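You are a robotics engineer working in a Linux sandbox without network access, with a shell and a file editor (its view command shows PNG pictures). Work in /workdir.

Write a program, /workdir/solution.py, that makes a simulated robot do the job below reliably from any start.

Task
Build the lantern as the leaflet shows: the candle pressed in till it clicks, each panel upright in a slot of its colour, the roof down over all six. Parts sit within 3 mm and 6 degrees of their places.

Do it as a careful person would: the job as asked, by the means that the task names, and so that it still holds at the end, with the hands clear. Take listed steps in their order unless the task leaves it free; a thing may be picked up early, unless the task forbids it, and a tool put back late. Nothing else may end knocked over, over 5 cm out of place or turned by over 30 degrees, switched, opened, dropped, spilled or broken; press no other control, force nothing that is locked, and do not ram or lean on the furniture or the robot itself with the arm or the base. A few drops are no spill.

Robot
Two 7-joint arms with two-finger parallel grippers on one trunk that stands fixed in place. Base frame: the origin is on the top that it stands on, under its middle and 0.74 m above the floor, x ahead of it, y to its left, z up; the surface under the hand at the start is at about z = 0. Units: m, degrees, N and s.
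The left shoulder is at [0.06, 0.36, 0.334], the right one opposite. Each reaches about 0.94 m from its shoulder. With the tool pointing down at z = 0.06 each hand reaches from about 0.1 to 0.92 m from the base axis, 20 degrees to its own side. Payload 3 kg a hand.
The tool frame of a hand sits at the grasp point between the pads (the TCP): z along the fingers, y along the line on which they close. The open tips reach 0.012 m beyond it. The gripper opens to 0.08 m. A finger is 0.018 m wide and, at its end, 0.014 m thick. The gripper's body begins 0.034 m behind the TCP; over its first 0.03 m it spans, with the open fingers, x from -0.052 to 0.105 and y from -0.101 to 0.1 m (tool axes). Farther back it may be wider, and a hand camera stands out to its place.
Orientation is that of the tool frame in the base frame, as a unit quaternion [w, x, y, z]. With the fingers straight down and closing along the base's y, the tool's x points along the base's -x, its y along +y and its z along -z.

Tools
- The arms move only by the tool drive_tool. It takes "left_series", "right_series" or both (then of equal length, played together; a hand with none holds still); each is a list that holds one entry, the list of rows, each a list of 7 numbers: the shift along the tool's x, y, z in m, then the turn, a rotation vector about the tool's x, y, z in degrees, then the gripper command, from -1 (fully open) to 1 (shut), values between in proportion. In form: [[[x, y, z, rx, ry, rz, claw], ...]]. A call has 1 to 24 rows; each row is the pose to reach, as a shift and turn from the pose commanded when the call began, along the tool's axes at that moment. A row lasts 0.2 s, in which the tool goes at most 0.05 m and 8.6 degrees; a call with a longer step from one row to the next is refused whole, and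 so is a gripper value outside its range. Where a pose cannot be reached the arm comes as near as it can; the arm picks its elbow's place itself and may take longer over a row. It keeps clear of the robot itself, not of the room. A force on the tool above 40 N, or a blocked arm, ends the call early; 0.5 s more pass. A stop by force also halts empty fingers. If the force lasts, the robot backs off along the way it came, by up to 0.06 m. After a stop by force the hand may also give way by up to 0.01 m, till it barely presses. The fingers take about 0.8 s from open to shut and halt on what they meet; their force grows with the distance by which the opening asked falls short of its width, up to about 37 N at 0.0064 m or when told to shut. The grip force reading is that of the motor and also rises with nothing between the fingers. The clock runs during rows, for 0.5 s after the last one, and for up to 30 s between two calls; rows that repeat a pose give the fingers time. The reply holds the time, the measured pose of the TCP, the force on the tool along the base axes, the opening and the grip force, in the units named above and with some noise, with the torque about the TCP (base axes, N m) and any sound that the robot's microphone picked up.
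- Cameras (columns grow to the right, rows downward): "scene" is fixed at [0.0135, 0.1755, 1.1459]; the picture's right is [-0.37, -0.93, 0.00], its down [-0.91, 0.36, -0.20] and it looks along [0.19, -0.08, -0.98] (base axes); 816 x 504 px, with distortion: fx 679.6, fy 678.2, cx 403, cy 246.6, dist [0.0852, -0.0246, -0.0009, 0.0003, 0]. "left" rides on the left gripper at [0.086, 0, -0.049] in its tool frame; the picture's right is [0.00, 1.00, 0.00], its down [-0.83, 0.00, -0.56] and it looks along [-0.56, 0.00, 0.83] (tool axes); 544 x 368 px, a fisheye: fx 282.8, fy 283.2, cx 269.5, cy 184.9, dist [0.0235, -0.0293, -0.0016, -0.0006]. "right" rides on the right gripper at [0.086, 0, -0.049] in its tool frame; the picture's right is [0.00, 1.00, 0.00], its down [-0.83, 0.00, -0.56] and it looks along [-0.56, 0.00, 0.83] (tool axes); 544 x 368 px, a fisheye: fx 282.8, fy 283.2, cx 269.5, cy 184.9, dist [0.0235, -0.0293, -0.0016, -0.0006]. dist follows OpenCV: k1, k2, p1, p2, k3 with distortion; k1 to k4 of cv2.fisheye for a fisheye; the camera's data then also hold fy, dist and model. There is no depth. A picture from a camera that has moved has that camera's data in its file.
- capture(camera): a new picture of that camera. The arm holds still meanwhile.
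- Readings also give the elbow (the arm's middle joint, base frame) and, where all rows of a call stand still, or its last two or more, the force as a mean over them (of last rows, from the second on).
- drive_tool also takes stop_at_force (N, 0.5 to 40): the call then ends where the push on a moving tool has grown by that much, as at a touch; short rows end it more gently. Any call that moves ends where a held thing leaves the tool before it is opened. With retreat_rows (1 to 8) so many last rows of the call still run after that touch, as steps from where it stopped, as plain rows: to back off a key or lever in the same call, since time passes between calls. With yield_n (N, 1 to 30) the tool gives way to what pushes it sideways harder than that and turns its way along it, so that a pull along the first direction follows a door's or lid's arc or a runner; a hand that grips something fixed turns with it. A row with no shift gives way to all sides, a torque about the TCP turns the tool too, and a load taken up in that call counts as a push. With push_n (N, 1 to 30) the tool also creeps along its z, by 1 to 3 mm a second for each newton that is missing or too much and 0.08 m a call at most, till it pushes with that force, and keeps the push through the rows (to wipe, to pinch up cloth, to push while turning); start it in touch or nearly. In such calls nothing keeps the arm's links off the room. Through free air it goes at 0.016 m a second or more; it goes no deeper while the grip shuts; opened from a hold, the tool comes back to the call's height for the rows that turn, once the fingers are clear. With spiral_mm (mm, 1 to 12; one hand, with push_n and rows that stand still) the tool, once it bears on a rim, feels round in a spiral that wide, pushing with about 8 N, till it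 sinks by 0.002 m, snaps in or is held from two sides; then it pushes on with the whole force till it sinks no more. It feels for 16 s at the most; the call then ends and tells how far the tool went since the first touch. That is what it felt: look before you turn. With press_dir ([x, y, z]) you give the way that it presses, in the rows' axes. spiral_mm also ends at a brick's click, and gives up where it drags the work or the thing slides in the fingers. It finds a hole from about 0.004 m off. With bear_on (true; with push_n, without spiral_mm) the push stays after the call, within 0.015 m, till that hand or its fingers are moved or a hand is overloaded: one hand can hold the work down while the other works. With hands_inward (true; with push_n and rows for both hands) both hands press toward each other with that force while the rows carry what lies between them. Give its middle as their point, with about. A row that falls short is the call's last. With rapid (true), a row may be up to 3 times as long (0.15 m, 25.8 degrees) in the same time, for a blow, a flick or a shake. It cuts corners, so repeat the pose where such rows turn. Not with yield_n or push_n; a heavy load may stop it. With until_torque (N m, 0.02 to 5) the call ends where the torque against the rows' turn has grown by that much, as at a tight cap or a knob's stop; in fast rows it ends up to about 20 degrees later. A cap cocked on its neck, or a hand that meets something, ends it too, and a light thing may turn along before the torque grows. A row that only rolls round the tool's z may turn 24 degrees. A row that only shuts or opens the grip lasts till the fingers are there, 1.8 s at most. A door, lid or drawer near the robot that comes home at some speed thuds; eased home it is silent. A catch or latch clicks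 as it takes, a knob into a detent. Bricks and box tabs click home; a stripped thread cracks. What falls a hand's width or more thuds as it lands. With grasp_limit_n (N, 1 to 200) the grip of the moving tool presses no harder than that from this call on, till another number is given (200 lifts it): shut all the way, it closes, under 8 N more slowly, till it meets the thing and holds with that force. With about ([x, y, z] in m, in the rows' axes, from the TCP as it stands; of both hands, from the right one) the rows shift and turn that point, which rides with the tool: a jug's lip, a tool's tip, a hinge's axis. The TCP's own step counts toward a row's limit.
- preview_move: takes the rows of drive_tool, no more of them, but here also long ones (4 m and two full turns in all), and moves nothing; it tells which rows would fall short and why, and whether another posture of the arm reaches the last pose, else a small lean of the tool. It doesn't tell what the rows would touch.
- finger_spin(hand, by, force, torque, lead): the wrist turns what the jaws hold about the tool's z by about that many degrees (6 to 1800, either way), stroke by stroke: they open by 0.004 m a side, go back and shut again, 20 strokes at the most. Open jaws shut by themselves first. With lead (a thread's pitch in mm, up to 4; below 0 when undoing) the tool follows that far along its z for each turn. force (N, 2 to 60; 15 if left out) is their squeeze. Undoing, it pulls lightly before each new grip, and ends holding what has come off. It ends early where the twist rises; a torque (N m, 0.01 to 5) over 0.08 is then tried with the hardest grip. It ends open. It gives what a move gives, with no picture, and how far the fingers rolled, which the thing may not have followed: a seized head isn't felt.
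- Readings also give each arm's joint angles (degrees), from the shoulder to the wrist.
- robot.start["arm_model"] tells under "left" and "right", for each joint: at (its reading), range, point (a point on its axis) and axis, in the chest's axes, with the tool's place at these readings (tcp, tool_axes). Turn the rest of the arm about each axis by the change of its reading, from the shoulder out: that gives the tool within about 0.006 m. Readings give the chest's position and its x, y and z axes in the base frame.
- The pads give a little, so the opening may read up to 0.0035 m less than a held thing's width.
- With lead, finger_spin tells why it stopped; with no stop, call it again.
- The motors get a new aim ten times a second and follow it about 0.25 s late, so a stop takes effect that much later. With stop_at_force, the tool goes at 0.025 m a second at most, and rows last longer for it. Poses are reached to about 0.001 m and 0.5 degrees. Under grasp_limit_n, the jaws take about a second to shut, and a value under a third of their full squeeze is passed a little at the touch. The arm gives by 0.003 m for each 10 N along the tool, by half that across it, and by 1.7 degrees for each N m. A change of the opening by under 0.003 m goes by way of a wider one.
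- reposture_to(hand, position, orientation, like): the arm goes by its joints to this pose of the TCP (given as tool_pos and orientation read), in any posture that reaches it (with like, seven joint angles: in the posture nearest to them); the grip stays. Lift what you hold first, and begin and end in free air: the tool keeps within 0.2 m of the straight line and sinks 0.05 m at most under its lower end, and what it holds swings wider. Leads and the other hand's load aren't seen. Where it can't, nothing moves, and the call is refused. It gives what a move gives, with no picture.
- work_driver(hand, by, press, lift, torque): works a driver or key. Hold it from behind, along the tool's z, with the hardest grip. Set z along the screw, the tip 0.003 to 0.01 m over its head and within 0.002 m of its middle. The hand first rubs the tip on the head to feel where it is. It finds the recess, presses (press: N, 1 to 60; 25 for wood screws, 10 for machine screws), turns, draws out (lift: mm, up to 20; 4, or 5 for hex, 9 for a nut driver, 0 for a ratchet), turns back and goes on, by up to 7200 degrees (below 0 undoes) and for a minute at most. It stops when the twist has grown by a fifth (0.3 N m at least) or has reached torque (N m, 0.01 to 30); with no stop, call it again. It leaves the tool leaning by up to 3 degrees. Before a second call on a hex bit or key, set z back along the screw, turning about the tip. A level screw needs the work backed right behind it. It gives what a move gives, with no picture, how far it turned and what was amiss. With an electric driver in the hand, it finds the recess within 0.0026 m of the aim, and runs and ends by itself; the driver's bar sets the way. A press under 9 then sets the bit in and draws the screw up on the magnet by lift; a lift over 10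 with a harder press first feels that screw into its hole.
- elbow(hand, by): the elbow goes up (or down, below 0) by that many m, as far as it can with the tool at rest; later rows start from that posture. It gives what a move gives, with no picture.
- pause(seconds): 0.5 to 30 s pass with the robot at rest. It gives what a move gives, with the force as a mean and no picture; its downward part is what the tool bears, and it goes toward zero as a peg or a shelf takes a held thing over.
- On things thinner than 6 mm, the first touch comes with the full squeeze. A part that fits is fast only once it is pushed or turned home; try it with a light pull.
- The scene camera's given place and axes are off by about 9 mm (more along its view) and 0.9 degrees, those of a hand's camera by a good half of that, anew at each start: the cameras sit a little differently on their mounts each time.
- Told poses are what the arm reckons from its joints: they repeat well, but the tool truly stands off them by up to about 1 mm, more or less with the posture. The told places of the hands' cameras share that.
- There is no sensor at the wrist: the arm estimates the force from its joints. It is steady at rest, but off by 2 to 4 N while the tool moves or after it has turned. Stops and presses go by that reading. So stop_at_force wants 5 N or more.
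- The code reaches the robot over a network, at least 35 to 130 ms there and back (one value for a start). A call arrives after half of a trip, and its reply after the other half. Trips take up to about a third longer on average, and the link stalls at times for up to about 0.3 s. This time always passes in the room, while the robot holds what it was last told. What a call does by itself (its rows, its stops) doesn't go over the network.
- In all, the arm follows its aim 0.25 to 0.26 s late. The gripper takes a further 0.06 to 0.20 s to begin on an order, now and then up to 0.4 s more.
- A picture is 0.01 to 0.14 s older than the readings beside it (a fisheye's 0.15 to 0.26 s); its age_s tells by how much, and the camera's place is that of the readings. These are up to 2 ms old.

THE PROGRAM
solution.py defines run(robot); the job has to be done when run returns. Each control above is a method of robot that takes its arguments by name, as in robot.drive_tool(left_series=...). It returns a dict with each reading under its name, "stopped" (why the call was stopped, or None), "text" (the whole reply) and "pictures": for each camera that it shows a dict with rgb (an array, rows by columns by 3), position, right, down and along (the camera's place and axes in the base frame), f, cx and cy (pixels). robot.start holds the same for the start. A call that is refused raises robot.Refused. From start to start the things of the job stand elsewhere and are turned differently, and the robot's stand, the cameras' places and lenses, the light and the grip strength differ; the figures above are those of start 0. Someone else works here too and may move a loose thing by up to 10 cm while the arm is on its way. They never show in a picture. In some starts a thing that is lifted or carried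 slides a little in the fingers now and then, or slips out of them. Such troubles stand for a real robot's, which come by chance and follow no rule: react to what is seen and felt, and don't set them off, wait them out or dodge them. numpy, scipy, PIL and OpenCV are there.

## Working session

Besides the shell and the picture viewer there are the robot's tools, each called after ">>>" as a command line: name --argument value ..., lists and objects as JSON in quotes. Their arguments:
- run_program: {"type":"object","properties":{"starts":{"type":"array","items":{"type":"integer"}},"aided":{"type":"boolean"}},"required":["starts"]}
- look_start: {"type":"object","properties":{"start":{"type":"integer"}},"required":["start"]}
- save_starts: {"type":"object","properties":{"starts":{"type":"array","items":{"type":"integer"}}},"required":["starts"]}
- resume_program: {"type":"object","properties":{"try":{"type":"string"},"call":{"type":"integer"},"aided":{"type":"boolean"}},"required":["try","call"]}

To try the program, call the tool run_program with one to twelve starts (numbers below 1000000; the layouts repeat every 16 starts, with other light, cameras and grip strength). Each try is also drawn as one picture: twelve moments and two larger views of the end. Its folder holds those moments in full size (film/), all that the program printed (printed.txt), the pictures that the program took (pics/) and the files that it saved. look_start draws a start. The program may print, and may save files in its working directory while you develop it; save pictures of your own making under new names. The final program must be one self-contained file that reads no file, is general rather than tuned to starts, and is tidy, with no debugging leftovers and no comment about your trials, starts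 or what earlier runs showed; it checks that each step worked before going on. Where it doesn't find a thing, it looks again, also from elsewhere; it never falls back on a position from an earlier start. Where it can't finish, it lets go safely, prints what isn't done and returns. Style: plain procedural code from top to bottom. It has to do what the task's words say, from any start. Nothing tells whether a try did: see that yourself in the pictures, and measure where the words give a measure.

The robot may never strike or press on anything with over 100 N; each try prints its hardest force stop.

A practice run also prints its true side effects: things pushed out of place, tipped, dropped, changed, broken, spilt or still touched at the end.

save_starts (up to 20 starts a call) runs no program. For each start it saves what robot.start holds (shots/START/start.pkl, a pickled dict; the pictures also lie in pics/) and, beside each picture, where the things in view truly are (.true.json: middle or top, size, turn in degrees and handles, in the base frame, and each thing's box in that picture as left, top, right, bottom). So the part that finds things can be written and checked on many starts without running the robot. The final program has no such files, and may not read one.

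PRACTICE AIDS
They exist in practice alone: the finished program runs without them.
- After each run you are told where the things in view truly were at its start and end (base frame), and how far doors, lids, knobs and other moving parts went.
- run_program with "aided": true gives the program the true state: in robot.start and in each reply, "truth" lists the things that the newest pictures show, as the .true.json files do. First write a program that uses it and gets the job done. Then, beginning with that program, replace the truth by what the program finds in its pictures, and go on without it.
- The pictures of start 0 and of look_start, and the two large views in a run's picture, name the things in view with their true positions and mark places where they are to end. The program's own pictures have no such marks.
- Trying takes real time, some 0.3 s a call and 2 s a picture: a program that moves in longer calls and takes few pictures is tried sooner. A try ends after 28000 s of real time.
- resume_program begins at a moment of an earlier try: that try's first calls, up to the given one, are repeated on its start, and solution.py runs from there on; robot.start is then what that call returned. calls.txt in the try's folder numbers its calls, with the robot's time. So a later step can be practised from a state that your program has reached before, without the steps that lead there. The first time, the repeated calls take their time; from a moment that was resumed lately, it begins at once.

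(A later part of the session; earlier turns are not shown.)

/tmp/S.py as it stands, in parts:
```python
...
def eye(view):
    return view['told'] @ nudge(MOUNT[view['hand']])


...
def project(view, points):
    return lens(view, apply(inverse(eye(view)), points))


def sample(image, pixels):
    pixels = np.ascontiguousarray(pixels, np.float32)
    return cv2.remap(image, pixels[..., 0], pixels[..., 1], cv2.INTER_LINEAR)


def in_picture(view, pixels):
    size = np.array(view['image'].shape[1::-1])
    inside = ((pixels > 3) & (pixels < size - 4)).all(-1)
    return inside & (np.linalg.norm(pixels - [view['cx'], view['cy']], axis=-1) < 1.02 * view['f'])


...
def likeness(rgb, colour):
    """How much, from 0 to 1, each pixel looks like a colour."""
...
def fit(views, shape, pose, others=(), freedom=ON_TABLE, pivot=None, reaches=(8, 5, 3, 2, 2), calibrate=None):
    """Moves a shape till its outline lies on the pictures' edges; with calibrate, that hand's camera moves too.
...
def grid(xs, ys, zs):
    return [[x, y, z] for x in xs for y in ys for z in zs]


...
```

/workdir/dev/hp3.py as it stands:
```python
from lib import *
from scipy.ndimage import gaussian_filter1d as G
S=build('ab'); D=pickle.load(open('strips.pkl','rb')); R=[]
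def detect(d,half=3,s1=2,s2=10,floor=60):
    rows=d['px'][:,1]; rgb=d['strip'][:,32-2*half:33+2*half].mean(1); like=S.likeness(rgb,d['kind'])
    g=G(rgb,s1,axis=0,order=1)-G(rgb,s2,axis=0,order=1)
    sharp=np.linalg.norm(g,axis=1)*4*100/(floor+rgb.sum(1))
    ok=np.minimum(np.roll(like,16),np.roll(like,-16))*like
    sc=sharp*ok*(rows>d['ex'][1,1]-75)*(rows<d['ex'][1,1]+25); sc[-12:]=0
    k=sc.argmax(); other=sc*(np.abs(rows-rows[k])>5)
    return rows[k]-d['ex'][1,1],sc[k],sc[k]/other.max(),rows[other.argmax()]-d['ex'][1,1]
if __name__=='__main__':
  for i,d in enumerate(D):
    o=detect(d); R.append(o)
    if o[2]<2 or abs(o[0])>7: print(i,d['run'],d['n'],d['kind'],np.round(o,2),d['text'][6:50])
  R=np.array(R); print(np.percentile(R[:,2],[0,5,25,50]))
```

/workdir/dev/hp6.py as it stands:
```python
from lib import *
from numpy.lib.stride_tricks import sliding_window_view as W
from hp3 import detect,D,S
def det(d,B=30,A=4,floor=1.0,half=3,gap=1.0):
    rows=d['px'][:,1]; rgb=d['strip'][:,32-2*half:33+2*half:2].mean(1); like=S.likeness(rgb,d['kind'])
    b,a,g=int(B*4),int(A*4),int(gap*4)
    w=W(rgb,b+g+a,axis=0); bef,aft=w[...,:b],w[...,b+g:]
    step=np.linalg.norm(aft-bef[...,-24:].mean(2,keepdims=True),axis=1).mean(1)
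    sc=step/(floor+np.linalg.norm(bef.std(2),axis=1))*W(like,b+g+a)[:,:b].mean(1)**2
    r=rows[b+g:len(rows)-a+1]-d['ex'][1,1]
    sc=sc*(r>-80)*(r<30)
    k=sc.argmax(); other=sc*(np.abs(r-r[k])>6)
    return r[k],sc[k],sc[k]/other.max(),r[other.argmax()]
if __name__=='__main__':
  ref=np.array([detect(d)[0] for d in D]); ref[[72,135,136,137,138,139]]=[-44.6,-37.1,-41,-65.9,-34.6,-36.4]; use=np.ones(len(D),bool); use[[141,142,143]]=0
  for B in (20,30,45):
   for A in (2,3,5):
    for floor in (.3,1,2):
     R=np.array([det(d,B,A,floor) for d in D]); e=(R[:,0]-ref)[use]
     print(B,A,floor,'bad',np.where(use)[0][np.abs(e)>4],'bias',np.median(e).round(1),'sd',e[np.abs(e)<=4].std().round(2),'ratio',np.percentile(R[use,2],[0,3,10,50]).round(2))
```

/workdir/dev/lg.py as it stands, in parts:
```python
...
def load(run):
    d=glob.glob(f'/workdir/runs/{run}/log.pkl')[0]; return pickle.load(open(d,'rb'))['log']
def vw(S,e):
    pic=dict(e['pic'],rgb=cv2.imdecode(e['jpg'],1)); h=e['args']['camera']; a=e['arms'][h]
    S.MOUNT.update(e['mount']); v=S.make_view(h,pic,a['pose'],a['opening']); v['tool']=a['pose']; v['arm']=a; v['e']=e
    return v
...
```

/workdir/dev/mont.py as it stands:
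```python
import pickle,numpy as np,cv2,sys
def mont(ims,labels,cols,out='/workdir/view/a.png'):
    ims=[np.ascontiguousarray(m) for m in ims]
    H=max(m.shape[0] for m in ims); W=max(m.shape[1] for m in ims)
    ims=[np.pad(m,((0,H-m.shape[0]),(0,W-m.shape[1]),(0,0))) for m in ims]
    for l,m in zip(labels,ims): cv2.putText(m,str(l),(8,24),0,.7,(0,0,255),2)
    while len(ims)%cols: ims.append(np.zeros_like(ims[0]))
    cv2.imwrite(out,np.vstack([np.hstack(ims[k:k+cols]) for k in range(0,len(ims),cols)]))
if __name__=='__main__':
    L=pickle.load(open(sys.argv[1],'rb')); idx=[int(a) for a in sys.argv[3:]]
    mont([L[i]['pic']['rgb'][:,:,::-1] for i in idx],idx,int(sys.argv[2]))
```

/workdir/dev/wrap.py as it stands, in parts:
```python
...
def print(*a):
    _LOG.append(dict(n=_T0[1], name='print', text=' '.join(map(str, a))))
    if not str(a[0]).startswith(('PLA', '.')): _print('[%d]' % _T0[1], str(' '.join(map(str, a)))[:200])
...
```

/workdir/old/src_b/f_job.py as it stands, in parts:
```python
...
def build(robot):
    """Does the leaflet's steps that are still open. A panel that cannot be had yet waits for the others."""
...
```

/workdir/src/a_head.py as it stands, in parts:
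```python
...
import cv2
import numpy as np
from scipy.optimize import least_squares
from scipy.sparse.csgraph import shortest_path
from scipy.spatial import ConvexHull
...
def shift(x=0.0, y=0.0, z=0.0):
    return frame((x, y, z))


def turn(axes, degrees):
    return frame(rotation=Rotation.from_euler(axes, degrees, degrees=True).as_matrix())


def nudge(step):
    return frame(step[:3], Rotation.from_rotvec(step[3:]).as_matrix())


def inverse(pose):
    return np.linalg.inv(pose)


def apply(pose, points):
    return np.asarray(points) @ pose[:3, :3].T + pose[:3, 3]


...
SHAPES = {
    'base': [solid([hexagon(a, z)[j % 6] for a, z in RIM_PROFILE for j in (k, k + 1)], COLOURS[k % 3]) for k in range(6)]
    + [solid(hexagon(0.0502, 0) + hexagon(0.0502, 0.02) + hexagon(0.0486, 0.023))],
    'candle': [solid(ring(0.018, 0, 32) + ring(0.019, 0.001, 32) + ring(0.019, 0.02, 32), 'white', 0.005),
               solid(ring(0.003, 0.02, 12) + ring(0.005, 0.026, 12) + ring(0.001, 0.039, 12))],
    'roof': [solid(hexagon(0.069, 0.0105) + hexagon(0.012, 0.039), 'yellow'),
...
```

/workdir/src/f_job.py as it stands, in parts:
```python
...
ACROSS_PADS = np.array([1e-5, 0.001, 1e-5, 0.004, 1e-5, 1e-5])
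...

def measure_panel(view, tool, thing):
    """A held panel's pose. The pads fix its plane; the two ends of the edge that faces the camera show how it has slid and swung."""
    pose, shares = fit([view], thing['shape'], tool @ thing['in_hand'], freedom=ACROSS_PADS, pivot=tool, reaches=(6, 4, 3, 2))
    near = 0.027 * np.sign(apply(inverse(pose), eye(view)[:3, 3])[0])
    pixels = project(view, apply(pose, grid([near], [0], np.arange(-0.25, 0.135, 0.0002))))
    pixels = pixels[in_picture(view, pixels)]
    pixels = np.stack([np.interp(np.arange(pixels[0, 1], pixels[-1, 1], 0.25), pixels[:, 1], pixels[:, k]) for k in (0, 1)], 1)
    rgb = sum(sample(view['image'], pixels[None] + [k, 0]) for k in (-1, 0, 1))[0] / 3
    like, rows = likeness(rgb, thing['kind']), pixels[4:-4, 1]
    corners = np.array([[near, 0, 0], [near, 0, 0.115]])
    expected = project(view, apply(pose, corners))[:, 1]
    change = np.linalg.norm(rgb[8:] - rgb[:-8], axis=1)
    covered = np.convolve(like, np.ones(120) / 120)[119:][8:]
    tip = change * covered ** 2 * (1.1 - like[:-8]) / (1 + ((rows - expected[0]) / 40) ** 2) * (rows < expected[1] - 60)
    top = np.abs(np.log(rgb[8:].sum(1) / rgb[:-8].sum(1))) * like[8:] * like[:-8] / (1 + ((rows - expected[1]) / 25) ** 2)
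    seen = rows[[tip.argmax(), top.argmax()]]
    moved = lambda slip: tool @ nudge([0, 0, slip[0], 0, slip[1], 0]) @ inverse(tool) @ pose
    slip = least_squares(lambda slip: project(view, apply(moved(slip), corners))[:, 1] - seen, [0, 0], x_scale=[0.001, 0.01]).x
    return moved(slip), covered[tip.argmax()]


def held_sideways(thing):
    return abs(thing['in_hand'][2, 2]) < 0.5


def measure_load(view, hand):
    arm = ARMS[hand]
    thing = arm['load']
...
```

View /workdir/view/a.png

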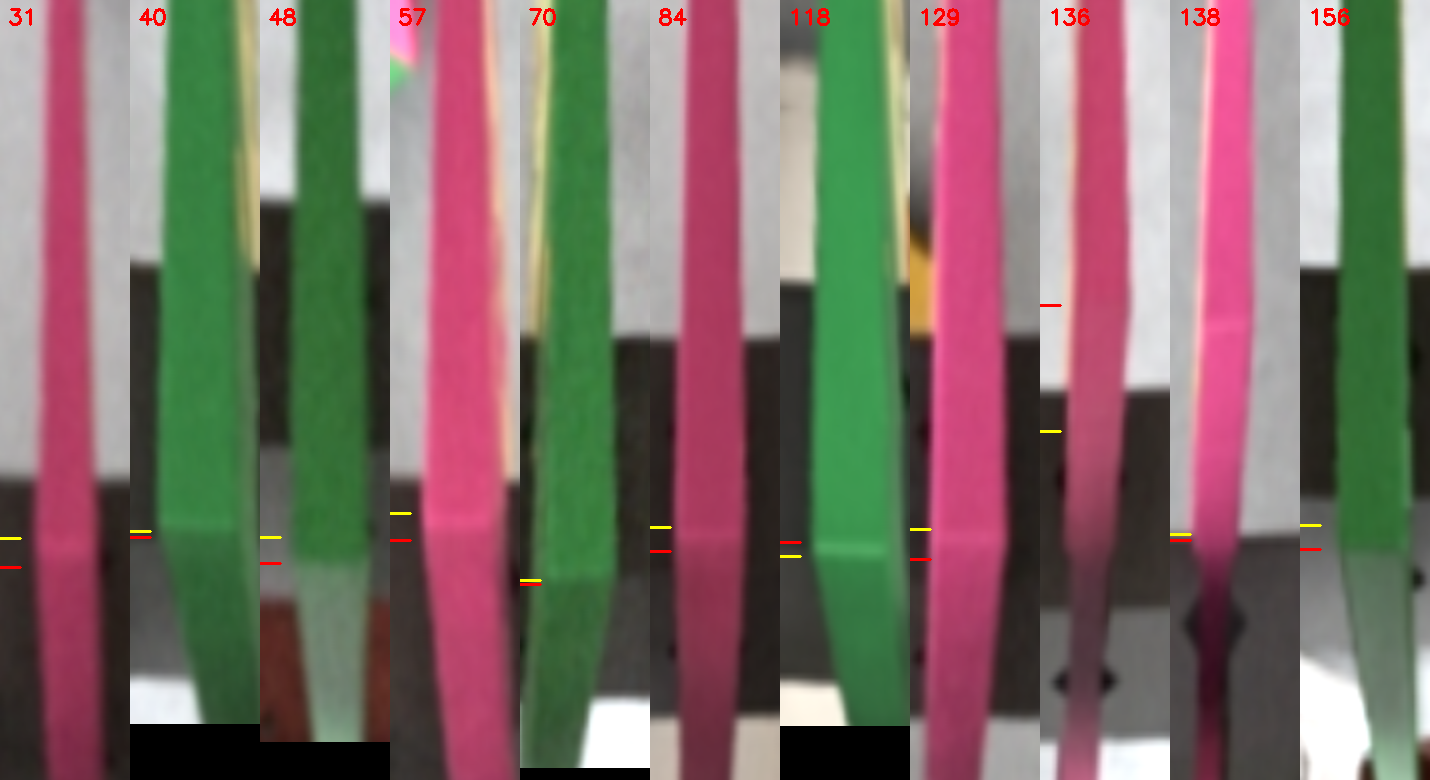

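```bash
cd /workdir; cp -r src old/src_c; python - <<'E'
s=open('src/f_job.py').read()
a=s.index('def measure_panel'); b=s.index('def held_sideways')
s=s[:a]+'''def measure_panel(view, tool, thing):
    """A held panel's pose. The pads fix its plane; the two ends of the edge that faces the camera show how it has slid and swung.

    That edge has an even colour: it begins at the panel's foot, and the first change of shade is the top corner."""
    pose, _ = fit([view], thing['shape'], tool @ thing['in_hand'], freedom=ACROSS_PADS, pivot=tool, reaches=(6, 4, 3, 2))
    near = 0.027 * np.sign(apply(inverse(pose), eye(view)[:3, 3])[0])
    corners = np.array([[near, 0, 0], [near, 0, 0.115]])
    foot, top = project(view, apply(pose, corners))[:, 1]
    pixels = project(view, apply(pose, grid([near], [0], np.arange(-0.25, 0.14, 0.0002))))
    pixels = pixels[in_picture(view, pixels)]
    rows = np.arange(pixels[0, 1], pixels[-1, 1], 0.25)
    line = np.stack([np.interp(rows, pixels[:, 1], pixels[:, 0]), rows], 1)[None]
    narrow, wide = (np.mean([sample(view['image'], line + [k, 0])[0] for k in range(-half, half + 1)], 0) for half in (1, 2))
    like = likeness(narrow, thing['kind'])
    covered = sliding_window_view(like, 120).mean(1)
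    begins = np.linalg.norm(narrow[8:-119] - narrow[:-127], axis=1) * covered[8:] ** 2 * (1.1 - like[:-127])
    first = (begins / (1 + ((rows[4:-123] - foot) / 40) ** 2) * (rows[4:-123] < top - 60)).argmax() + 4
    before, _, after = np.split(sliding_window_view(wide, 132, axis=0), [120, 124], axis=2)
    change = np.linalg.norm(after - before[..., -24:].mean(2, keepdims=True), axis=1).mean(1)
    ends = change / (0.3 + np.linalg.norm(before.std(2), axis=1)) * covered[:-12] ** 2
    last = (ends * (rows[122:-9] > rows[first] + 80)).argmax() + 122
    moved = lambda slip: tool @ nudge([0, 0, slip[0], 0, slip[1], 0]) @ inverse(tool) @ pose
    slip = least_squares(lambda slip: project(view, apply(moved(slip), corners))[:, 1] - rows[[first, last]], [0, 0], x_scale=[0.001, 0.01]).x
    return moved(slip), covered[first + 4]


'''+s[b:]
open('src/f_job.py','w').write(s)
s=open('src/a_head.py').read()
s=s.replace("import numpy as np\n","import numpy as np\nfrom numpy.lib.stride_tricks import sliding_window_view\n")
open('src/a_head.py','w').write(s)
E
cd dev; cat > hp8.py <<'E'
from lg import *
from scipy.spatial.transform import Rotation as R
S=build('abcdef'); H=pickle.load(open('held.pkl','rb')); A=[]
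for i,(r,e,t) in enumerate(H):
    v=vw(S,e); ld=v['arm']['load']; tool=v['tool']; res=[]
    for pert in (np.eye(4),S.shift(z=-.012)@S.turn('y',3),S.shift(z=-.018)@S.turn('y',-5),S.shift(z=.008)):
        th=dict(kind=ld['kind'],shape=S.SHAPES[ld['kind']],in_hand=pert@ld['in_hand'])
        P,sh=S.measure_panel(v,tool,th); d=S.inverse(tool@ld['in_hand'])@P
        res.append(np.r_[d[:3,3]*1e3,R.from_matrix(d[:3,:3]).as_rotvec(degrees=True)[1],sh])
    res=np.array(res); A.append(res[0]); spread=np.ptp(res[:,:4],axis=0)
    if spread.max()>1.5 or np.abs(res[0,:4]).max()>3: print(i,r,e['n'],res[0].round(1),'spread',spread.round(1),t[6:42])
A=np.array(A); print(np.median(A,0),np.percentile(np.abs(A),80,axis=0))
E
python hp8.py
```

```text
0 018_start0 88 [  0.8   0.4 -14.2  -0.5   1. ] spread [1.  0.2 2.5 0.8] orange [-0.0032  0.0004 -0.0033] 1.8
1 018_start0 125 [ 3.8  0.2 -9.7 -1.9  1. ] spread [0.7 0.7 2.3 0.9] orange [-0.0001  0.0002 -0.0001] 0.1
2 018_start4 89 [-1.9  0.3 -1.4  1.1  1. ] spread [0.7 0.9 2.3 1.1] orange [-0.002   0.0003 -0.0012] 1.1
3 018_start4 110 [ 1.2 -0.1  0.7 -0.7  1. ] spread [0.8 0.8 2.2 1. ] pink [ 0.0011 -0.0001  0.0005] 0.613
4 018_start4 133 [-1.5  0.  -0.4  0.9  1. ] spread [0.7 0.9 2.4 1.1] green [-0.0016  0.     -0.0002] 0.91
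5 018_start4 158 [-0.8  0.3 -1.3  0.5  1. ] spread [0.8 1.  2.3 1. ] orange [-0.0012  0.0003 -0.0005] 0.6
6 018_start4 183 [-1.1 -0.3  1.7  0.4  1. ] spread [0.7 1.1 2.4 0.7] pink [-0.0011 -0.0003  0.0017] 0.525
7 018_start4 209 [-0.1 -0.2 -0.6 -0.   1. ] spread [0.7 1.  2.7 0.7] green [-0.0001 -0.0002 -0.0004] 0.09
8 018_start5 120 [-0.2 -0.5 -0.7  0.2  1. ] spread [0.6 0.6 2.9 0.7] orange [-0.0002 -0.0005 -0.0007] 0.2
9 018_start5 145 [ 0.1 -0.  -0.7 -0.   1. ] spread [0.7 0.5 1.9 1. ] pink [ 0.0004 -0.      0.    ] 0.203
10 018_start5 166 [ 0.5  0.1  0.8 -0.3  1. ] spread [0.5 0.2 1.9 1.2] green [0.0004 0.0001 0.0006] 0.25241
11 018_start5 187 [-1.   0.1  0.6  0.5  1. ] spread [0.5 0.1 1.8 1.1] orange [-0.0009  0.0001  0.0006] 0.5
12 018_start5 210 [ 1.   0.3 -0.6 -0.5  1. ] spread [0.7 1.  2.3 0.8] pink [ 0.001   0.0003 -0.0004] 0.552
13 018_start5 236 [ 0.2  0.2 -0.7 -0.2  1. ] spread [ 8.   0.5 25.5  9. ] green [ 0.0001  0.0002 -0.0006] 0.14
14 018_start8 88 [-1.7  0.1 -1.5  1.   1. ] spread [0.6 0.5 2.2 1.2] orange [-0.0018  0.0001 -0.0013] 1.0
15 018_start8 113 [ 0.8 -0.4 -0.5 -0.4  1. ] spread [0.7 0.5 2.2 1.1] pink [ 0.0008 -0.0004 -0.0004] 0.484
16 018_start8 134 [ 2.9  0.3 12.8 -2.9  1. ] spread [ 4.1  0.4 11.4  4.5] green [-0.0012  0.0003  0.0013] 0.55
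17 018_start8 156 [-0.4 -0.3  0.7  0.2  1. ] spread [0.6 0.5 2.2 1. ] orange [-0.0004 -0.0003  0.0007] 0.2
18 018_start8 178 [ 0.9 -0.5 -0.4 -0.5  1. ] spread [0.7 0.8 2.6 0.8] pink [ 0.001  -0.0005 -0.0003] 0.530
19 018_start8 206 [-0.8 -0.3 -0.7  0.4  1. ] spread [0.7 0.6 2.5 0.7] green [-0.0008 -0.0003 -0.0006] 0.41
20 018_start9 92 [-0.3 -0.1 -1.4  0.   1. ] spread [0.7 0.6 2.8 0.7] orange [-0.0003 -0.0001 -0.0013] 0.0
21 018_start9 117 [ 0.9 -0.  -0.4 -0.5  1. ] spread [0.6 0.3 2.3 1.1] pink [ 0.0012 -0.      0.0003] 0.668
22 018_start9 142 [-0.8 -0.5 -0.8  0.3  1. ] spread [0.7 0.4 2.8 0.7] green [-0.0008 -0.0005 -0.0008] 0.35
23 018_start9 167 [-0.2  0.3 -0.1  0.1  1. ] spread [0.8 0.2 2.2 1. ] orange [-0.0002  0.0003 -0.0002] 0.1
24 018_start9 188 [-0.6  0.1 -0.6  0.4  1. ] spread [0.6 0.4 2.6 0.7] pink [-0.0005  0.0001 -0.0004] 0.322
25 018_start9 211 [ 0.6  0.3 -1.  -0.3  1. ] spread [0.8 0.4 2.7 0.7] green [ 0.0007  0.0003 -0.0008] 0.30
26 020_start11 97 [ 1.6  0.3 -0.3 -0.9  1. ] spread [0.6 0.1 1.9 1. ] orange [ 0.0015  0.0003 -0.0002] 0.8
27 020_start11 118 [-0.1  0.5 -0.6  0.   1. ] spread [0.6 0.1 2.  1.1] pink [-0.0001  0.0005 -0.0005] 0.060
28 020_start11 222 [-0.6  0.6  1.7  0.3  1. ] spread [0.7 0.3 2.  1. ] green [-0.0004  0.0006  0.0014] 0.23
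29 020_start11 247 [ 0.8  0.9 -0.4 -0.5  1. ] spread [0.6 0.1 2.3 0.8] green [ 0.0007  0.0009 -0.0004] 0.46
30 020_start11 272 [ 0.3 -0.2 -1.2 -0.2  1. ] spread [0.7 0.2 2.  1. ] orange [ 0.0008 -0.0002 -0.0002] 0.4
31 020_start11 293 [ 0.3  0.4  1.3 -0.3  1. ] spread [0.7 0.1 2.3 0.8] pink [0.0001 0.0004 0.0008] 0.151582
32 020_start12 71 [ 0.3 -0.1 -0.1 -0.2  1. ] spread [0.6 1.4 2.2 1.1] orange [ 0.0003 -0.0001 -0.0001] 0.3
33 020_start12 92 [-0.1  0.5 -0.4  0.1  1. ] spread [0.6 1.4 2.2 1.1] pink [-0.0001  0.0005 -0.0004] 0.167
34 020_start12 188 [-1.9  0.2  8.7  1.1  1. ] spread [0.5 1.4 1.9 1.3] green [0.0011 0.0002 0.0017] 0.65498
35 020_start12 215 [-0.2 -0.1 -0.9  0.   1. ] spread [0.6 1.  2.7 0.8] orange [-0.0002 -0.0001 -0.0009] 0.1
36 020_start12 240 [ 0.7  0.4 -0.4 -0.4  1. ] spread [0.6 1.7 2.3 1.1] pink [0.001  0.0004 0.0003] 0.611704
37 020_start12 264 [-0.5 -0.5  0.5  0.3  1. ] spread [0.7 2.  2.6 0.7] green [-0.0005 -0.0005  0.0005] 0.46
38 020_start14 82 [ 0.7  0.2 -1.3 -0.3  1. ] spread [0.7 0.4 2.8 0.7] orange [ 0.0007  0.0002 -0.0013] 0.3
39 020_start14 107 [ 0.3  0.7 -1.8  0.   1. ] spread [0.6 1.7 2.4 0.8] pink [ 0.0005  0.0007 -0.0012] 0.275
40 020_start14 128 [ 0.7 -0.2 -0.4 -0.4  1. ] spread [1.5 1.3 3.2 2.5] green [ 0.0007 -0.0002 -0.0005] 0.40
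41 020_start14 268 [-0.6  0.1  0.9  0.3  1. ] spread [0.5 1.5 1.9 1.2] orange [-0.0006  0.0001  0.001 ] 0.3
42 020_start14 291 [ 0.5  0.7 -0.4 -0.3  1. ] spread [0.5 1.4 1.9 1.1] pink [ 0.0005  0.0007 -0.0004] 0.336
43 020_start14 318 [ 0.2 -0.3 -1.6 -0.3  1. ] spread [0.9 0.2 2.6 0.6] green [ 0.0002 -0.0003 -0.0015] 0.37
44 020_start2 78 [ 0.8  0.  -0.3 -0.5  1. ] spread [0.6 0.4 2.1 1.1] green [0.0011 0.     0.0005] 0.65400
45 020_start2 182 [-0.6 -0.4  0.4  0.3  1. ] spread [0.6 0.1 2.1 1. ] orange [-0.0002 -0.0004  0.0012] 0.1
46 020_start2 206 [-1.   0.1 -1.2  0.5  1. ] spread [0.5 0.3 2.1 1.2] orange [-0.001   0.0001 -0.0012] 0.5
47 020_start2 227 [-0.9  0.3  0.8  0.5  1. ] spread [0.5 0.4 2.3 1.4] pink [-0.0009  0.0003  0.0007] 0.517
48 020_start2 250 [-0.2  0.3  0.8  0.1  1. ] spread [0.4 0.1 1.6 1.4] green [-0.0002  0.0003  0.0007] 0.07
49 020_start2 272 [ 0.6 -0.2  1.1 -0.4  1. ] spread [0.7 0.3 2.  1. ] pink [ 0.0006 -0.0002  0.0011] 0.390
50 020_start6 151 [ 1.3  0.4  0.6 -0.7  1. ] spread [0.9 0.2 1.5 0.8] orange [0.0013 0.0004 0.0005] 0.7589
51 020_start6 175 [ 1.2  0.4  0.8 -0.7  1. ] spread [0.6 0.7 2.2 1.1] pink [0.0012 0.0004 0.0007] 0.696703
52 020_start6 256 [ 1.2  0.1  0.5 -0.7  1. ] spread [0.6 0.3 2.6 0.8] green [0.0012 0.0001 0.0005] 0.72257
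53 020_start6 279 [ 1.8  0.9  0.7 -1.   1. ] spread [0.6 0.2 2.2 1.2] orange [0.0021 0.0009 0.0014] 1.2265
54 020_start6 286 [ 2.6  0.5 -0.4 -1.5  1. ] spread [0.5 0.2 2.1 1.3] orange [0.0029 0.0005 0.0002] 1.6744
55 020_start6 307 [ 0.9  0.8  1.2 -0.5  1. ] spread [0.6 0.6 2.1 1.2] pink [0.0009 0.0008 0.0012] 0.555134
56 020_start7 153 [ 1.3  1.1 -0.2 -0.7  1. ] spread [0.6 0.6 2.1 1.1] orange [0.0016 0.0011 0.0005] 0.9651
57 020_start7 176 [ 1.   1.2 -0.4 -0.5  1. ] spread [0.6 0.5 2.6 0.9] pink [ 0.0009  0.0012 -0.0007] 0.567
58 020_start7 197 [ 2.9  0.3 12.1 -2.8  1. ] spread [ 4.   1.1 12.1  2.4] green [-0.0006  0.0003  0.002 ] 0.18
59 020_start7 220 [ 0.5  0.6 -0.8 -0.2  1. ] spread [0.7 1.1 2.5 0.7] orange [ 0.0006  0.0006 -0.0006] 0.3
60 020_start7 270 [ 4.6  0.6  6.4 -2.6  1. ] spread [0.5 1.1 2.  1.5] pink [ 0.0016  0.0006 -0.0007] 0.924
61 020_start7 296 [ 0.5  0.4  0.8 -0.2  1. ] spread [0.6 0.2 2.2 0.8] green [0.0003 0.0004 0.0015] 0.06185
62 022_start100 86 [-0.6  0.2  0.4  0.4  1. ] spread [0.7 0.2 2.  1.1] orange [-0.0007  0.0002  0.0004] 0.3
63 022_start100 107 [ 1.3  0.2  0.3 -0.7  1. ] spread [0.7 0.4 2.1 1.1] pink [0.0013 0.0002 0.0002] 0.713256
64 022_start100 130 [-1.4 -0.4 -1.6  0.8  1. ] spread [0.7 0.4 2.1 1.1] green [-0.0014 -0.0004 -0.0016] 0.81
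65 022_start100 155 [-0.3  0.2 -0.3  0.2  1. ] spread [0.7 0.6 2.  1. ] orange [-0.0006  0.0002  0.0004] 0.3
66 022_start100 181 [-0.1 -0.6 -0.2  0.1  1. ] spread [0.6 2.  2.5 0.8] pink [-0.0001 -0.0006 -0.0002] 0.259
67 022_start100 206 [ 1.4 -0.3  0.6 -0.7  1. ] spread [0.6 0.5 2.4 0.8] green [ 0.0014 -0.0003  0.0006] 0.71
68 022_start101 96 [ 0.1 -0.4 -2.6  0.2  1. ] spread [0.8 0.1 2.4 0.6] orange [ 0.0004 -0.0004 -0.002 ] 0.0
69 022_start101 121 [ 0.2  0.6  0.4 -0.1  1. ] spread [0.5 1.4 2.  1.1] pink [0.0002 0.0006 0.0003] 0.216112
70 022_start101 142 [ 1.3 -0.3  1.5 -0.7  1. ] spread [0.5 1.3 1.9 1.2] green [ 0.0012 -0.0003  0.0014] 0.71
71 022_start101 163 [ 0.8 -0.7  0.8 -0.5  1. ] spread [0.7 1.3 1.9 1.1] orange [ 0.0008 -0.0007  0.0009] 0.4
72 022_start101 187 [ 11.5  -2.3 -17.2  -4.7   1. ] spread [0.9 0.6 4.8 1.3] pink [ 0.0152 -0.0023 -0.0037] 8.135
73 022_start101 194 [-14.5   0.3  -8.8   8.    1. ] spread [14.1  0.3 11.1  9.7] pink [-0.0072  0.0003  0.0061] 3.759
74 022_start101 201 [  4.9   0.3 -18.4  -1.8   1. ] spread [0.7 1.3 3.1 1. ] pink [ 0.0096  0.0003 -0.0048] 5.216
75 022_start101 208 [-15.2  -0.1  -8.9   8.3   0.8] spread [13.9  0.3 11.3  9.7] pink [-0.0088 -0.0002  0.0036] 4.764
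76 022_start101 215 [  7.4   0.3 -15.7  -3.3   1. ] spread [0.9 1.4 3.6 1.2] pink [ 0.0118  0.0003 -0.0029] 6.412
77 022_start101 222 [-12.6   0.   -8.9   6.7   0.9] spread [10.9  0.3  9.   8. ] pink [-0.0058 -0.      0.0041] 3.207
78 022_start101 229 [  5.1   0.1 -15.8  -2.6   1. ] spread [0.9 1.2 3.1 1.1] pink [ 0.01    0.0001 -0.003 ] 5.582
79 022_start101 236 [ -3.9   0.  -11.9   1.7   0.6] spread [12.9  0.3 10.   9.2] pink [0.0022 0.0001 0.0006] 1.175449
80 022_start102 80 [-4.1 -0.8 -0.2  2.4  1. ] spread [0.7 1.4 2.7 1.3] orange [-0.0042 -0.0008  0.    ] 2.4
81 022_start102 104 [ 2.3  1.1 -3.9 -1.3  1. ] spread [0.7 0.9 2.5 1.1] pink [ 0.0022  0.0011 -0.0041] 1.259
82 022_start102 126 [ 1.1  1.3 -1.8 -0.4  1. ] spread [0.7 0.9 2.8 0.8] green [ 0.0011  0.0013 -0.0017] 0.48
83 022_start102 149 [ 2.2  0.2 -4.4 -1.2  1. ] spread [0.7 0.4 2.4 1.1] orange [ 0.0025  0.0002 -0.0035] 1.4
84 022_start102 170 [-0.2  0.9  0.5  0.1  1. ] spread [0.6 0.5 2.2 1.1] pink [-0.0003  0.0009  0.0002] 0.192
85 022_start102 197 [-1.1  0.  -1.3  0.6  1. ] spread [0.7 1.5 2.5 1.1] green [-0.0012  0.     -0.0013] 0.65
86 022_start103 79 [ 1.2 -0.1  1.5 -0.5  1. ] spread [0.7 1.2 2.8 0.6] orange [ 0.0011 -0.0001  0.0015] 0.4
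87 022_start103 86 [-0.4  0.4  0.1  0.2  1. ] spread [0.7 0.5 2.9 0.7] orange [-0.0004  0.0004 -0.0001] 0.3
88 022_start103 111 [ 1.4 -0.1  0.6 -0.8  1. ] spread [0.5 1.7 2.8 0.9] pink [ 0.0013 -0.0001  0.0004] 0.799
89 022_start103 132 [ 1.1 -0.4  0.9 -0.7  1. ] spread [0.7 1.8 2.7 0.8] green [ 0.0012 -0.0004  0.0009] 0.77
90 022_start103 155 [ 1.  -0.6  0.  -0.6  1. ] spread [0.5 1.8 2.7 0.9] orange [ 0.0009 -0.0006 -0.0001] 0.5
91 022_start103 176 [-0.2  0.3  1.5  0.1  1. ] spread [0.6 1.4 2.1 1.1] pink [-0.0003  0.0003  0.0015] 0.234
92 022_start103 202 [-0.9  0.3 -1.7  0.3  1. ] spread [0.8 1.2 3.  0.7] green [-0.0011  0.0003 -0.0008] 0.55
93 022_start104 89 [ 1.2 -0.7  1.5 -0.5  1. ] spread [0.6 2.1 2.6 0.8] orange [ 0.0012 -0.0007  0.0015] 0.6
94 022_start104 114 [ 0.8  1.7 -0.4 -0.4  1. ] spread [0.6 1.6 2.8 0.8] pink [0.0011 0.0017 0.0005] 0.669450
95 022_start104 135 [ 0.7  1.2  1.  -0.5  1. ] spread [0.6 1.7 2.8 0.8] green [0.0006 0.0012 0.0005] 0.38960
96 022_start104 157 [ 1.9  1.4 -1.2 -1.   1. ] spread [0.8 2.  2.9 0.7] orange [ 0.002   0.0014 -0.0011] 0.9
97 022_start104 180 [ 1.5  1.5 -0.6 -0.8  1. ] spread [0.8 1.8 2.9 0.7] pink [ 0.0016  0.0015 -0.0005] 0.838
98 022_start104 208 [-0.4  0.8 -1.2  0.1  1. ] spread [0.6 2.1 2.8 0.8] green [-0.0004  0.0008 -0.0012] 0.14
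99 022_start105 89 [ 0.  -0.2 -0.7 -0.1  1. ] spread [0.6 0.3 2.8 0.8] orange [-0.     -0.0002 -0.0007] 0.1
100 022_start105 114 [ 0.7 -0.  -1.1 -0.3  1. ] spread [0.6 0.5 2.9 0.8] pink [ 0.001  -0.     -0.0002] 0.561
101 022_start105 139 [ 0.4  0.   0.5 -0.2  1. ] spread [0.7 0.5 2.7 0.7] green [0.0004 0.     0.0004] 0.21652
102 022_start105 164 [ 1.3 -0.6  0.3 -0.7  1. ] spread [0.7 0.3 2.3 1.1] orange [ 0.0013 -0.0006  0.0002] 0.7
103 022_start105 185 [-0.1  0.   1.1 -0.   1. ] spread [1.2 0.4 2.4 0.4] pink [0.0002 0.     0.0021] 0.327889
104 022_start105 208 [ 0.1 -0.3  0.5 -0.1  1. ] spread [0.8 0.4 2.7 0.7] green [ 0.0001 -0.0003  0.0006] 0.18
105 023_start101 40 [ 0.4  0.5 -0.2 -0.3  1. ] spread [0.8 0.1 2.3 0.7] green [ 0.0004  0.0005 -0.0003] 0.30
106 023_start101 260 [-1.1 -0.7 -0.1  0.6  1. ] spread [0.5 1.4 2.  1.2] pink [-0.0014 -0.0007  0.0006] 0.825
107 024_start106 90 [ 0.1 -0.5 -0.5 -0.   1. ] spread [0.7 0.2 2.5 0.8] orange [ 0.0001 -0.0005 -0.0005] 0.0
108 024_start106 112 [ 0.6  0.6 -0.1 -0.4  1. ] spread [0.7 0.2 2.5 0.7] pink [ 0.0006  0.0006 -0.0001] 0.364
109 024_start106 137 [ 0.6 -0.   0.7 -0.4  1. ] spread [0.6 0.2 2.5 0.9] green [ 0.0006 -0.      0.0007] 0.39
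110 024_start106 159 [ 1.  -0.1 -0.1 -0.6  1. ] spread [0.5 0.3 2.1 1.2] orange [ 0.001  -0.0001 -0.    ] 0.5
111 024_start106 186 [-0.1  0.6 -1.9 -0.1  1. ] spread [0.7 1.1 2.6 0.7] pink [-0.0002  0.0006 -0.0017] 0.066
112 024_start106 209 [ 0.4  0.7 -1.4 -0.3  1. ] spread [0.8 0.4 2.1 0.9] green [ 0.0002  0.0007 -0.0008] 0.10
113 024_start107 101 [ 0.1 -0.6 -0.3 -0.1  1. ] spread [0.7 1.4 1.8 1. ] orange [ 0.0001 -0.0006 -0.0003] 0.0
114 024_start107 122 [ 0.1 -0.5 -0.3 -0.1  1. ] spread [0.8 1.6 1.9 1.2] pink [ 0.0001 -0.0005 -0.0003] 0.051
115 024_start107 145 [-0.7 -0.8 -1.4  0.2  1. ] spread [0.7 1.8 2.4 0.8] green [-0.0009 -0.0008 -0.0007] 0.42
116 024_start107 170 [-0.6 -0.8 -0.8  0.3  1. ] spread [0.8 0.3 2.3 0.9] orange [-0.0002 -0.0008 -0.    ] 0.1
117 024_start107 191 [ 0.6 -0.1  0.1 -0.3  1. ] spread [1.2 0.3 2.1 0.7] pink [ 0.0007 -0.0001  0.0003] 0.408
118 024_start107 217 [ 1.  -0.2  0.3 -0.6  1. ] spread [0.6 1.5 1.8 1. ] green [ 0.0007 -0.0002  0.0009] 0.40
119 024_start108 71 [ 0.5 -0.9  0.3 -0.3  1. ] spread [0.6 0.9 2.6 1.1] orange [ 0.0008 -0.0009  0.0011] 0.5
120 024_start108 92 [ 1.1 -0.8 -0.3 -0.6  1. ] spread [0.8 1.1 2.5 1. ] pink [ 0.0012 -0.0008 -0.    ] 0.764
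121 024_start108 113 [ 5.2 -0.5 10.1 -2.9  1. ] spread [0.7 0.8 2.5 1.5] green [ 0.0015 -0.0005  0.0002] 0.86
122 024_start108 140 [ 0.1  0.9 -1.6 -0.2  1. ] spread [0.8 0.  2.6 0.7] orange [ 0.      0.0009 -0.0015] 0.2
123 024_start108 165 [ 1.  -0.5 -1.2 -0.6  1. ] spread [0.8 1.2 2.6 1. ] pink [ 0.0013 -0.0005 -0.0005] 0.729
124 024_start108 189 [ 0.8 -0.6 -0.  -0.4  1. ] spread [0.7 1.6 3.  0.7] green [ 0.0008 -0.0006  0.    ] 0.52
125 024_start109 101 [ 0.   0.6 -1.3 -0.   1. ] spread [0.7 0.1 2.4 1. ] orange [-0.0003  0.0006 -0.0005] 0.2
126 024_start109 122 [ 0.8 -0.1  0.1 -0.4  1. ] spread [0.7 0.5 2.2 0.9] pink [ 0.0008 -0.0001  0.    ] 0.645
127 024_start109 144 [-0.1  0.3 -1.4 -0.1  1. ] spread [0.8 0.1 2.8 0.6] green [-0.0001  0.0003 -0.0014] 0.28
128 024_start109 170 [ 0.8  0.4 -0.5 -0.4  1. ] spread [0.6 0.7 2.1 1.1] orange [0.0011 0.0004 0.0003] 0.6256
129 024_start109 191 [ 0.4  0.6  0.6 -0.2  1. ] spread [0.6 1.  2.1 1.1] pink [0.0002 0.0006 0.0002] 0.154752
130 024_start109 213 [-0.1  0.3  1.6  0.1  1. ] spread [0.5 0.4 2.1 1.1] green [-0.0002  0.0003  0.0014] 0.16
131 024_start110 81 [ 0.6  0.4 -0.7 -0.3  1. ] spread [1.  1.5 2.6 0.6] orange [ 0.0006  0.0004 -0.0007] 0.2
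132 024_start110 107 [  0.6  -0.4 -12.9  -0.4   1. ] spread [0.7 0.7 2.6 1. ] pink [ 0.0052 -0.0004 -0.0022] 2.956
133 024_start110 132 [ -4.6   0.4 -11.1   2.2   1. ] spread [0.8 0.5 2.2 0.8] pink [ 0.0002  0.0004 -0.0014] 0.242
134 024_start110 139 [-8.2 -0.3 -9.1  4.2  1. ] spread [0.9 0.3 2.1 0.8] pink [-0.0029 -0.0002  0.001 ] 1.625
135 024_start110 146 [-10.4   0.1  -9.    5.6   1. ] spread [1.1 0.2 2.9 0.9] pink [-0.0048  0.0002  0.0017] 2.687
136 024_start110 153 [-9.3 -0.2 -9.7  5.3  1. ] spread [1.2 0.4 2.7 0.7] pink [-0.0036 -0.0002  0.002 ] 1.987
137 024_start110 179 [ -4.2   0.5 -21.5   3.1   1. ] spread [0.8 1.1 2.5 0.6] pink [ 0.0012  0.0005 -0.0081] 0.484
138 024_start110 203 [ 5.4 -0.5 -1.5 -2.8  1. ] spread [ 5.   0.2 12.7  3.8] pink [ 0.0054 -0.0005 -0.0015] 2.828
139 024_start110 228 [ -4.6   0.4 -12.4   2.4   1. ] spread [0.8 1.  2.4 0.7] pink [0.001  0.0005 0.0005] 0.506156
140 024_start110 251 [ -7.3   0.1 -14.9   3.8   1. ] spread [0.9 1.  2.3 0.6] pink [-0.0011  0.0002 -0.001 ] 0.619
141 024_start110 276 [-11.1  -1.7  -9.2   5.8   1. ] spread [22.3  0.3 10.9 12.7] pink [-0.0111 -0.0017 -0.0091] 5.773
142 024_start110 284 [-11.   -0.3   3.7   5.1   1. ] spread [13.   0.3  3.7  6.2] pink [-0.0115 -0.0003  0.0023] 5.419
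143 024_start110 310 [13.7 -0.1  0.7 -6.7  1. ] spread [22.   0.1  2.8 10.2] pink [ 0.0137 -0.0001  0.0006] 6.644
144 024_start110 317 [15.2  0.3 -1.1 -7.3  1. ] spread [1.2 0.2 5.4 1.7] pink [ 0.0151  0.0003 -0.0015] 7.227
145 024_start110 324 [ 0.8 -0.1 -0.8 -0.4  1. ] spread [0.8 0.3 2.4 0.9] pink [ 0.0012 -0.0001  0.0003] 0.700
146 024_start110 331 [ 3.5 -0.2  0.  -1.7  1. ] spread [0.8 0.5 2.5 1. ] pink [ 0.004  -0.0002  0.0012] 1.854
147 024_start110 338 [ 1.2 -0.2 -1.9 -0.7  1. ] spread [0.7 0.5 2.4 1. ] pink [ 0.0017 -0.0002 -0.0009] 0.836
148 024_start110 345 [-1.4  0.3 -0.9  0.6  1. ] spread [0.7 0.4 2.2 0.9] pink [-0.0009  0.0003  0.0002] 0.445
149 024_start110 352 [ 0.7  0.  -0.5 -0.3  1. ] spread [0.8 0.3 2.2 0.9] pink [ 0.0011 -0.      0.0004] 0.490
150 024_start110 359 [ 0.2 -0.6 -1.  -0.1  1. ] spread [0.7 0.5 2.3 1. ] pink [ 0.0007 -0.0006  0.0002] 0.420
151 024_start111 93 [ 0.5  0.  -0.7 -0.2  1. ] spread [0.6 0.5 2.8 0.8] orange [ 0.0006  0.     -0.0005] 0.4
152 024_start111 119 [ 0.9  0.2 -0.7 -0.4  1. ] spread [0.7 0.5 2.8 0.7] pink [ 0.0009  0.0002 -0.0009] 0.441
153 024_start111 143 [ 0.9  0.  -1.2 -0.5  1. ] spread [ 7.2  0.4 17.3  6. ] green [ 0.0008  0.     -0.0015] 0.48
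154 024_start111 164 [ 0.6  0.  -0.2 -0.3  1. ] spread [0.7 0.1 2.4 1. ] orange [ 0.0005  0.     -0.0004] 0.3
155 024_start111 187 [ 0.2  0.1 -0.8 -0.   1. ] spread [0.7 0.6 2.8 0.7] pink [ 0.0004  0.0001 -0.0001] 0.248
156 024_start111 212 [-1.4  0.1 -0.1  0.8  1. ] spread [0.4 0.5 1.8 1.5] green [-0.0014  0.0001 -0.0002] 0.85
[ 0.419  0.085 -0.427 -0.238  1.   ] [1.92  0.591 1.776 1.06  1.   ]
```

```bash
cd /workdir/dev; cat > hp9.py <<'E'
from lg import *
from hp6 import det,D
S=build('abcdef'); H=pickle.load(open('held.pkl','rb')); out=[]
lab={i:det(d,30,2,.3)[0]+d['ex'][1,1] for i,d in enumerate(D)}; lab[138]=D[138]['ex'][1,1]-35.5
for i,(r,e,t) in enumerate(H):
    if i in (141,142,143): continue
    v=vw(S,e); ld=v['arm']['load']; tool=v['tool']
    for j,pert in enumerate((np.eye(4),S.shift(z=-.012)@S.turn('y',3),S.shift(z=-.018)@S.turn('y',-5),S.shift(z=.008),S.shift(y=.0005))):
        pose,_=S.fit([v],S.SHAPES[ld['kind']],tool@pert@ld['in_hand'],freedom=S.ACROSS_PADS,pivot=tool,reaches=(6,4,3,2))
        near=0.027*np.sign(S.apply(S.inverse(pose),S.eye(v)[:3,3])[0])
        ex=S.project(v,S.apply(pose,[[near,0,0],[near,0,.115]]))[:,1]
        px=S.project(v,S.apply(pose,S.grid([near],[0],np.arange(-0.25,0.14,0.0002)))); px=px[S.in_picture(v,px)]
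        rows=np.arange(px[0,1],px[-1,1],.25); line=np.stack([np.interp(rows,px[:,1],px[:,0]),rows],1)[None]
        strip=np.stack([S.sample(v['image'],line+[k,0])[0] for k in range(-3,4)],1)
        out.append(dict(i=i,j=j,rows=rows,strip=strip,ex=ex,label=lab[i],kind=ld['kind']))
pickle.dump(out,open('strips2.pkl','wb'))
E
python hp9.py; cat > hp10.py <<'E'
from lib import *
from numpy.lib.stride_tricks import sliding_window_view as W
import itertools, multiprocessing as mp
S=build('ab'); D=pickle.load(open('strips2.pkl','rb'))
for d in D:
    m=d['rows']>150; d['rows']=d['rows'][m][::2]; d['strip']=d['strip'][m][::2]; d['like']=S.likeness(d['strip'][:,2:5].mean(1),d['kind'])
def det(d,B,half,floor,cap,mode,prior):
    rows=d['rows']; rgb=d['strip'][:,3-half:4+half].mean(1); b=2*B
    bef,_,aft=np.split(W(rgb,b+6,axis=0),[b,b+2],axis=2)
    ch=np.linalg.norm(aft-bef[...,-12:].mean(2,keepdims=True),axis=1).mean(1)
    un=np.linalg.norm(bef.std(2),axis=1) if mode==0 else np.linalg.norm(np.ptp(bef,axis=2),axis=1)/4
    r=rows[b+1:len(rows)-4]
    sc=ch/(1+ch/cap)/(floor+un)*W(d['like'],b+6)[:,:b].mean(1)**2/(1+((r-d['ex'][1])/prior)**2)*(r>d['ex'][0]+80)
    k=sc.argmax(); near=np.abs(r-d['label'])<5
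    return r[k]-d['label'],sc[near].max(initial=0)/sc[np.abs(r-d['label'])>8].max()
def ev(p):
    R=np.array([det(d,*p) for d in D]); bad=np.abs(R[:,0])>5
    return bad.sum(),p,sorted({D[k]['i'] for k in np.where(bad)[0]}),R[~bad,0].mean().round(2),R[~bad,0].std().round(2),np.percentile(R[:,1],[1,3,10,50]).round(2)
with mp.Pool(4) as pool: res=pool.map(ev,list(itertools.product((30,50),(2,3),(.2,.6),(5,15,1e3),(0,1),(80,1e3))))
for r in sorted(res,key=lambda r:(r[0],-r[5][1]))[:12]: print(*r)
E
time OMP_NUM_THREADS=1 python hp10.py
```

```text
2 (50, 3, 0.6, 15, 0, 1000.0) [72, 137] -0.44 0.43 [1.1  1.21 1.74 3.55]
5 (50, 2, 0.2, 15, 1, 80) [72, 129, 137] -0.88 0.93 [1.1  1.45 1.8  3.49]
5 (50, 2, 0.6, 15, 1, 80) [72, 129, 137, 153] -0.79 0.82 [1.11 1.43 1.83 3.47]
5 (50, 3, 0.6, 15, 1, 80) [72, 129, 137, 138] -0.85 0.9 [1.17 1.42 1.94 3.74]
5 (50, 2, 0.6, 15, 1, 1000.0) [72, 129, 137] -0.81 0.85 [1.26 1.35 1.74 3.06]
6 (50, 3, 0.2, 15, 1, 80) [34, 72, 129, 137] -0.91 0.96 [1.14 1.43 1.87 3.79]
6 (50, 3, 0.6, 15, 1, 1000.0) [72, 129, 137] -0.84 0.88 [1.26 1.35 1.83 3.28]
6 (50, 3, 0.2, 15, 1, 1000.0) [72, 129, 137] -0.93 0.97 [1.09 1.26 1.73 3.29]
7 (30, 3, 0.6, 15, 1, 1000.0) [28, 72, 129, 137] -1.03 1.0 [1.19 1.33 1.77 3.04]
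7 (30, 3, 0.6, 15, 0, 80) [28, 47, 72, 137, 153] -0.71 0.83 [1.08 1.29 1.84 3.62]
7 (30, 3, 0.6, 15, 0, 1000.0) [28, 72, 137] -0.73 0.83 [1.08 1.23 1.82 3.23]
7 (30, 2, 0.6, 15, 0, 80) [28, 47, 72, 137, 153] -0.66 0.76 [1.06 1.21 1.69 3.29]
real	0m56.979s
user	1m50.920s
sys	0m0.110s
```

```bash
cd /workdir; python - <<'E'
s=open('src/f_job.py').read()
a=s.index("    narrow, wide = "); b=s.index("    moved = lambda slip")
s=s[:a]+'''    narrow, wide = (np.mean([sample(view['image'], line + [k, 0])[0] for k in range(-half, half + 1)], 0) for half in (1, 2))
    like = likeness(narrow, thing['kind'])
    covered = sliding_window_view(like, 120).mean(1)
    begins = np.linalg.norm(narrow[8:-119] - narrow[:-127], axis=1) * covered[8:] ** 2 * (1.1 - like[:-127])
    first = (begins / (1 + ((rows[4:-123] - foot) / 40) ** 2) * (rows[4:-123] < top - 60)).argmax() + 4
    before, _, after = np.split(sliding_window_view(wide, 212, axis=0), [200, 204], axis=2)
    change = np.linalg.norm(after - before[..., -24:].mean(2, keepdims=True), axis=1).mean(1)
    ends = change / (15 + change) / (2.4 + np.linalg.norm(np.ptp(before, axis=2), axis=1)) * covered[80:-12] ** 2
    last = (ends / (1 + ((rows[204:-7] - top) / 80) ** 2) * (rows[204:-7] > rows[first] + 80)).argmax() + 204
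'''+s[b:]
open('src/f_job.py','w').write(s)
E
cd dev; sed -i 's/if spread.max()>1.5 or np.abs(res\[0,:4\]).max()>3:/if spread.max()>4 or np.abs(res[0,:4]).max()>4:/' hp8.py; python hp8.py | cut -c1-120
```

```text
0 018_start0 88 [  0.8   0.4 -14.   -0.4   1. ] spread [1.  0.2 2.5 0.8] orange [-0.0032  0.0004 -0.0033] 1.8
1 018_start0 125 [  4.2   0.2 -10.7  -2.1   1. ] spread [0.7 0.7 2.3 0.8] orange [-0.0001  0.0002 -0.0001] 0.1
72 022_start101 187 [ 11.5  -2.3 -17.2  -4.7   1. ] spread [0.9 0.6 4.8 1.3] pink [ 0.0152 -0.0023 -0.0037] 8.135
73 022_start101 194 [-14.4   0.3  -8.7   8.    1. ] spread [14.1  0.3 11.   9.7] pink [-0.0072  0.0003  0.0061] 3.759
74 022_start101 201 [  4.9   0.3 -18.4  -1.8   1. ] spread [0.7 1.3 3.1 1. ] pink [ 0.0096  0.0003 -0.0048] 5.216
75 022_start101 208 [-15.2  -0.1  -8.9   8.3   0.8] spread [13.9  0.3 11.3  9.7] pink [-0.0088 -0.0002  0.0036] 4.764
76 022_start101 215 [  7.4   0.3 -15.7  -3.3   1. ] spread [1.  1.4 3.7 1.2] pink [ 0.0118  0.0003 -0.0029] 6.412
77 022_start101 222 [-12.6   0.   -8.9   6.7   0.9] spread [10.9  0.3  9.   8. ] pink [-0.0058 -0.      0.0041] 3.207
78 022_start101 229 [  5.1   0.1 -15.9  -2.5   1. ] spread [0.9 1.2 3.1 1.1] pink [ 0.01    0.0001 -0.003 ] 5.582
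79 022_start101 236 [ -3.8   0.  -11.9   1.7   0.6] spread [12.9  0.3 10.   9.2] pink [0.0022 0.0001 0.0006] 1.175449
80 022_start102 80 [-4.1 -0.8 -0.2  2.4  1. ] spread [0.7 1.4 2.7 1.3] orange [-0.0042 -0.0008  0.    ] 2.4
83 022_start102 149 [ 2.3  0.2 -4.2 -1.3  1. ] spread [0.7 0.4 2.4 1.1] orange [ 0.0025  0.0002 -0.0035] 1.4
132 024_start110 107 [  0.6  -0.4 -12.9  -0.4   1. ] spread [0.7 0.7 2.7 1. ] pink [ 0.0052 -0.0004 -0.0022] 2.956
133 024_start110 132 [ -4.6   0.4 -11.1   2.2   1. ] spread [0.9 0.5 2.3 0.8] pink [ 0.0002  0.0004 -0.0014] 0.242
134 024_start110 139 [-8.2 -0.3 -9.1  4.2  1. ] spread [0.9 0.3 2.1 0.8] pink [-0.0029 -0.0002  0.001 ] 1.625
135 024_start110 146 [-10.3   0.2  -8.8   5.6   1. ] spread [1.1 0.2 2.8 0.9] pink [-0.0048  0.0002  0.0017] 2.687
136 024_start110 153 [-9.3 -0.2 -9.8  5.3  1. ] spread [1.2 0.4 2.7 0.7] pink [-0.0036 -0.0002  0.002 ] 1.987
137 024_start110 179 [ -4.1   0.5 -21.3   3.    1. ] spread [0.8 1.1 2.5 0.6] pink [ 0.0012  0.0005 -0.0081] 0.484
138 024_start110 203 [  0.7  -0.7 -13.9  -0.    1. ] spread [1.3 0.2 2.5 0.4] pink [ 0.0054 -0.0005 -0.0015] 2.828
139 024_start110 228 [ -4.6   0.4 -12.3   2.4   1. ] spread [0.8 1.  2.4 0.7] pink [0.001  0.0005 0.0005] 0.506156
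140 024_start110 251 [ -7.2   0.2 -14.6   3.7   1. ] spread [0.9 1.  2.3 0.6] pink [-0.0011  0.0002 -0.001 ] 0.619
141 024_start110 276 [-11.1  -1.7  -9.    5.7   1. ] spread [22.3  0.3 10.9 12.7] pink [-0.0111 -0.0017 -0.0091] 5.773
142 024_start110 284 [-11.   -0.3   3.6   5.1   1. ] spread [13.   0.3 13.2  6.2] pink [-0.0115 -0.0003  0.0023] 5.419
143 024_start110 310 [  9.9  -0.2 -15.5  -3.3   1. ] spread [21.6  0.2 16.6 10.2] pink [ 0.0137 -0.0001  0.0006] 6.644
144 024_start110 317 [15.2  0.3 -1.  -7.3  1. ] spread [1.2 0.2 5.4 1.7] pink [ 0.0151  0.0003 -0.0015] 7.227
153 024_start111 143 [ 0.6  0.  -2.  -0.3  1. ] spread [ 7.3  0.4 16.4  6.2] green [ 0.0008  0.     -0.0015] 0.48
[ 0.367  0.085 -0.448 -0.2    1.   ] [1.522 0.594 1.769 0.854 1.   ]
```

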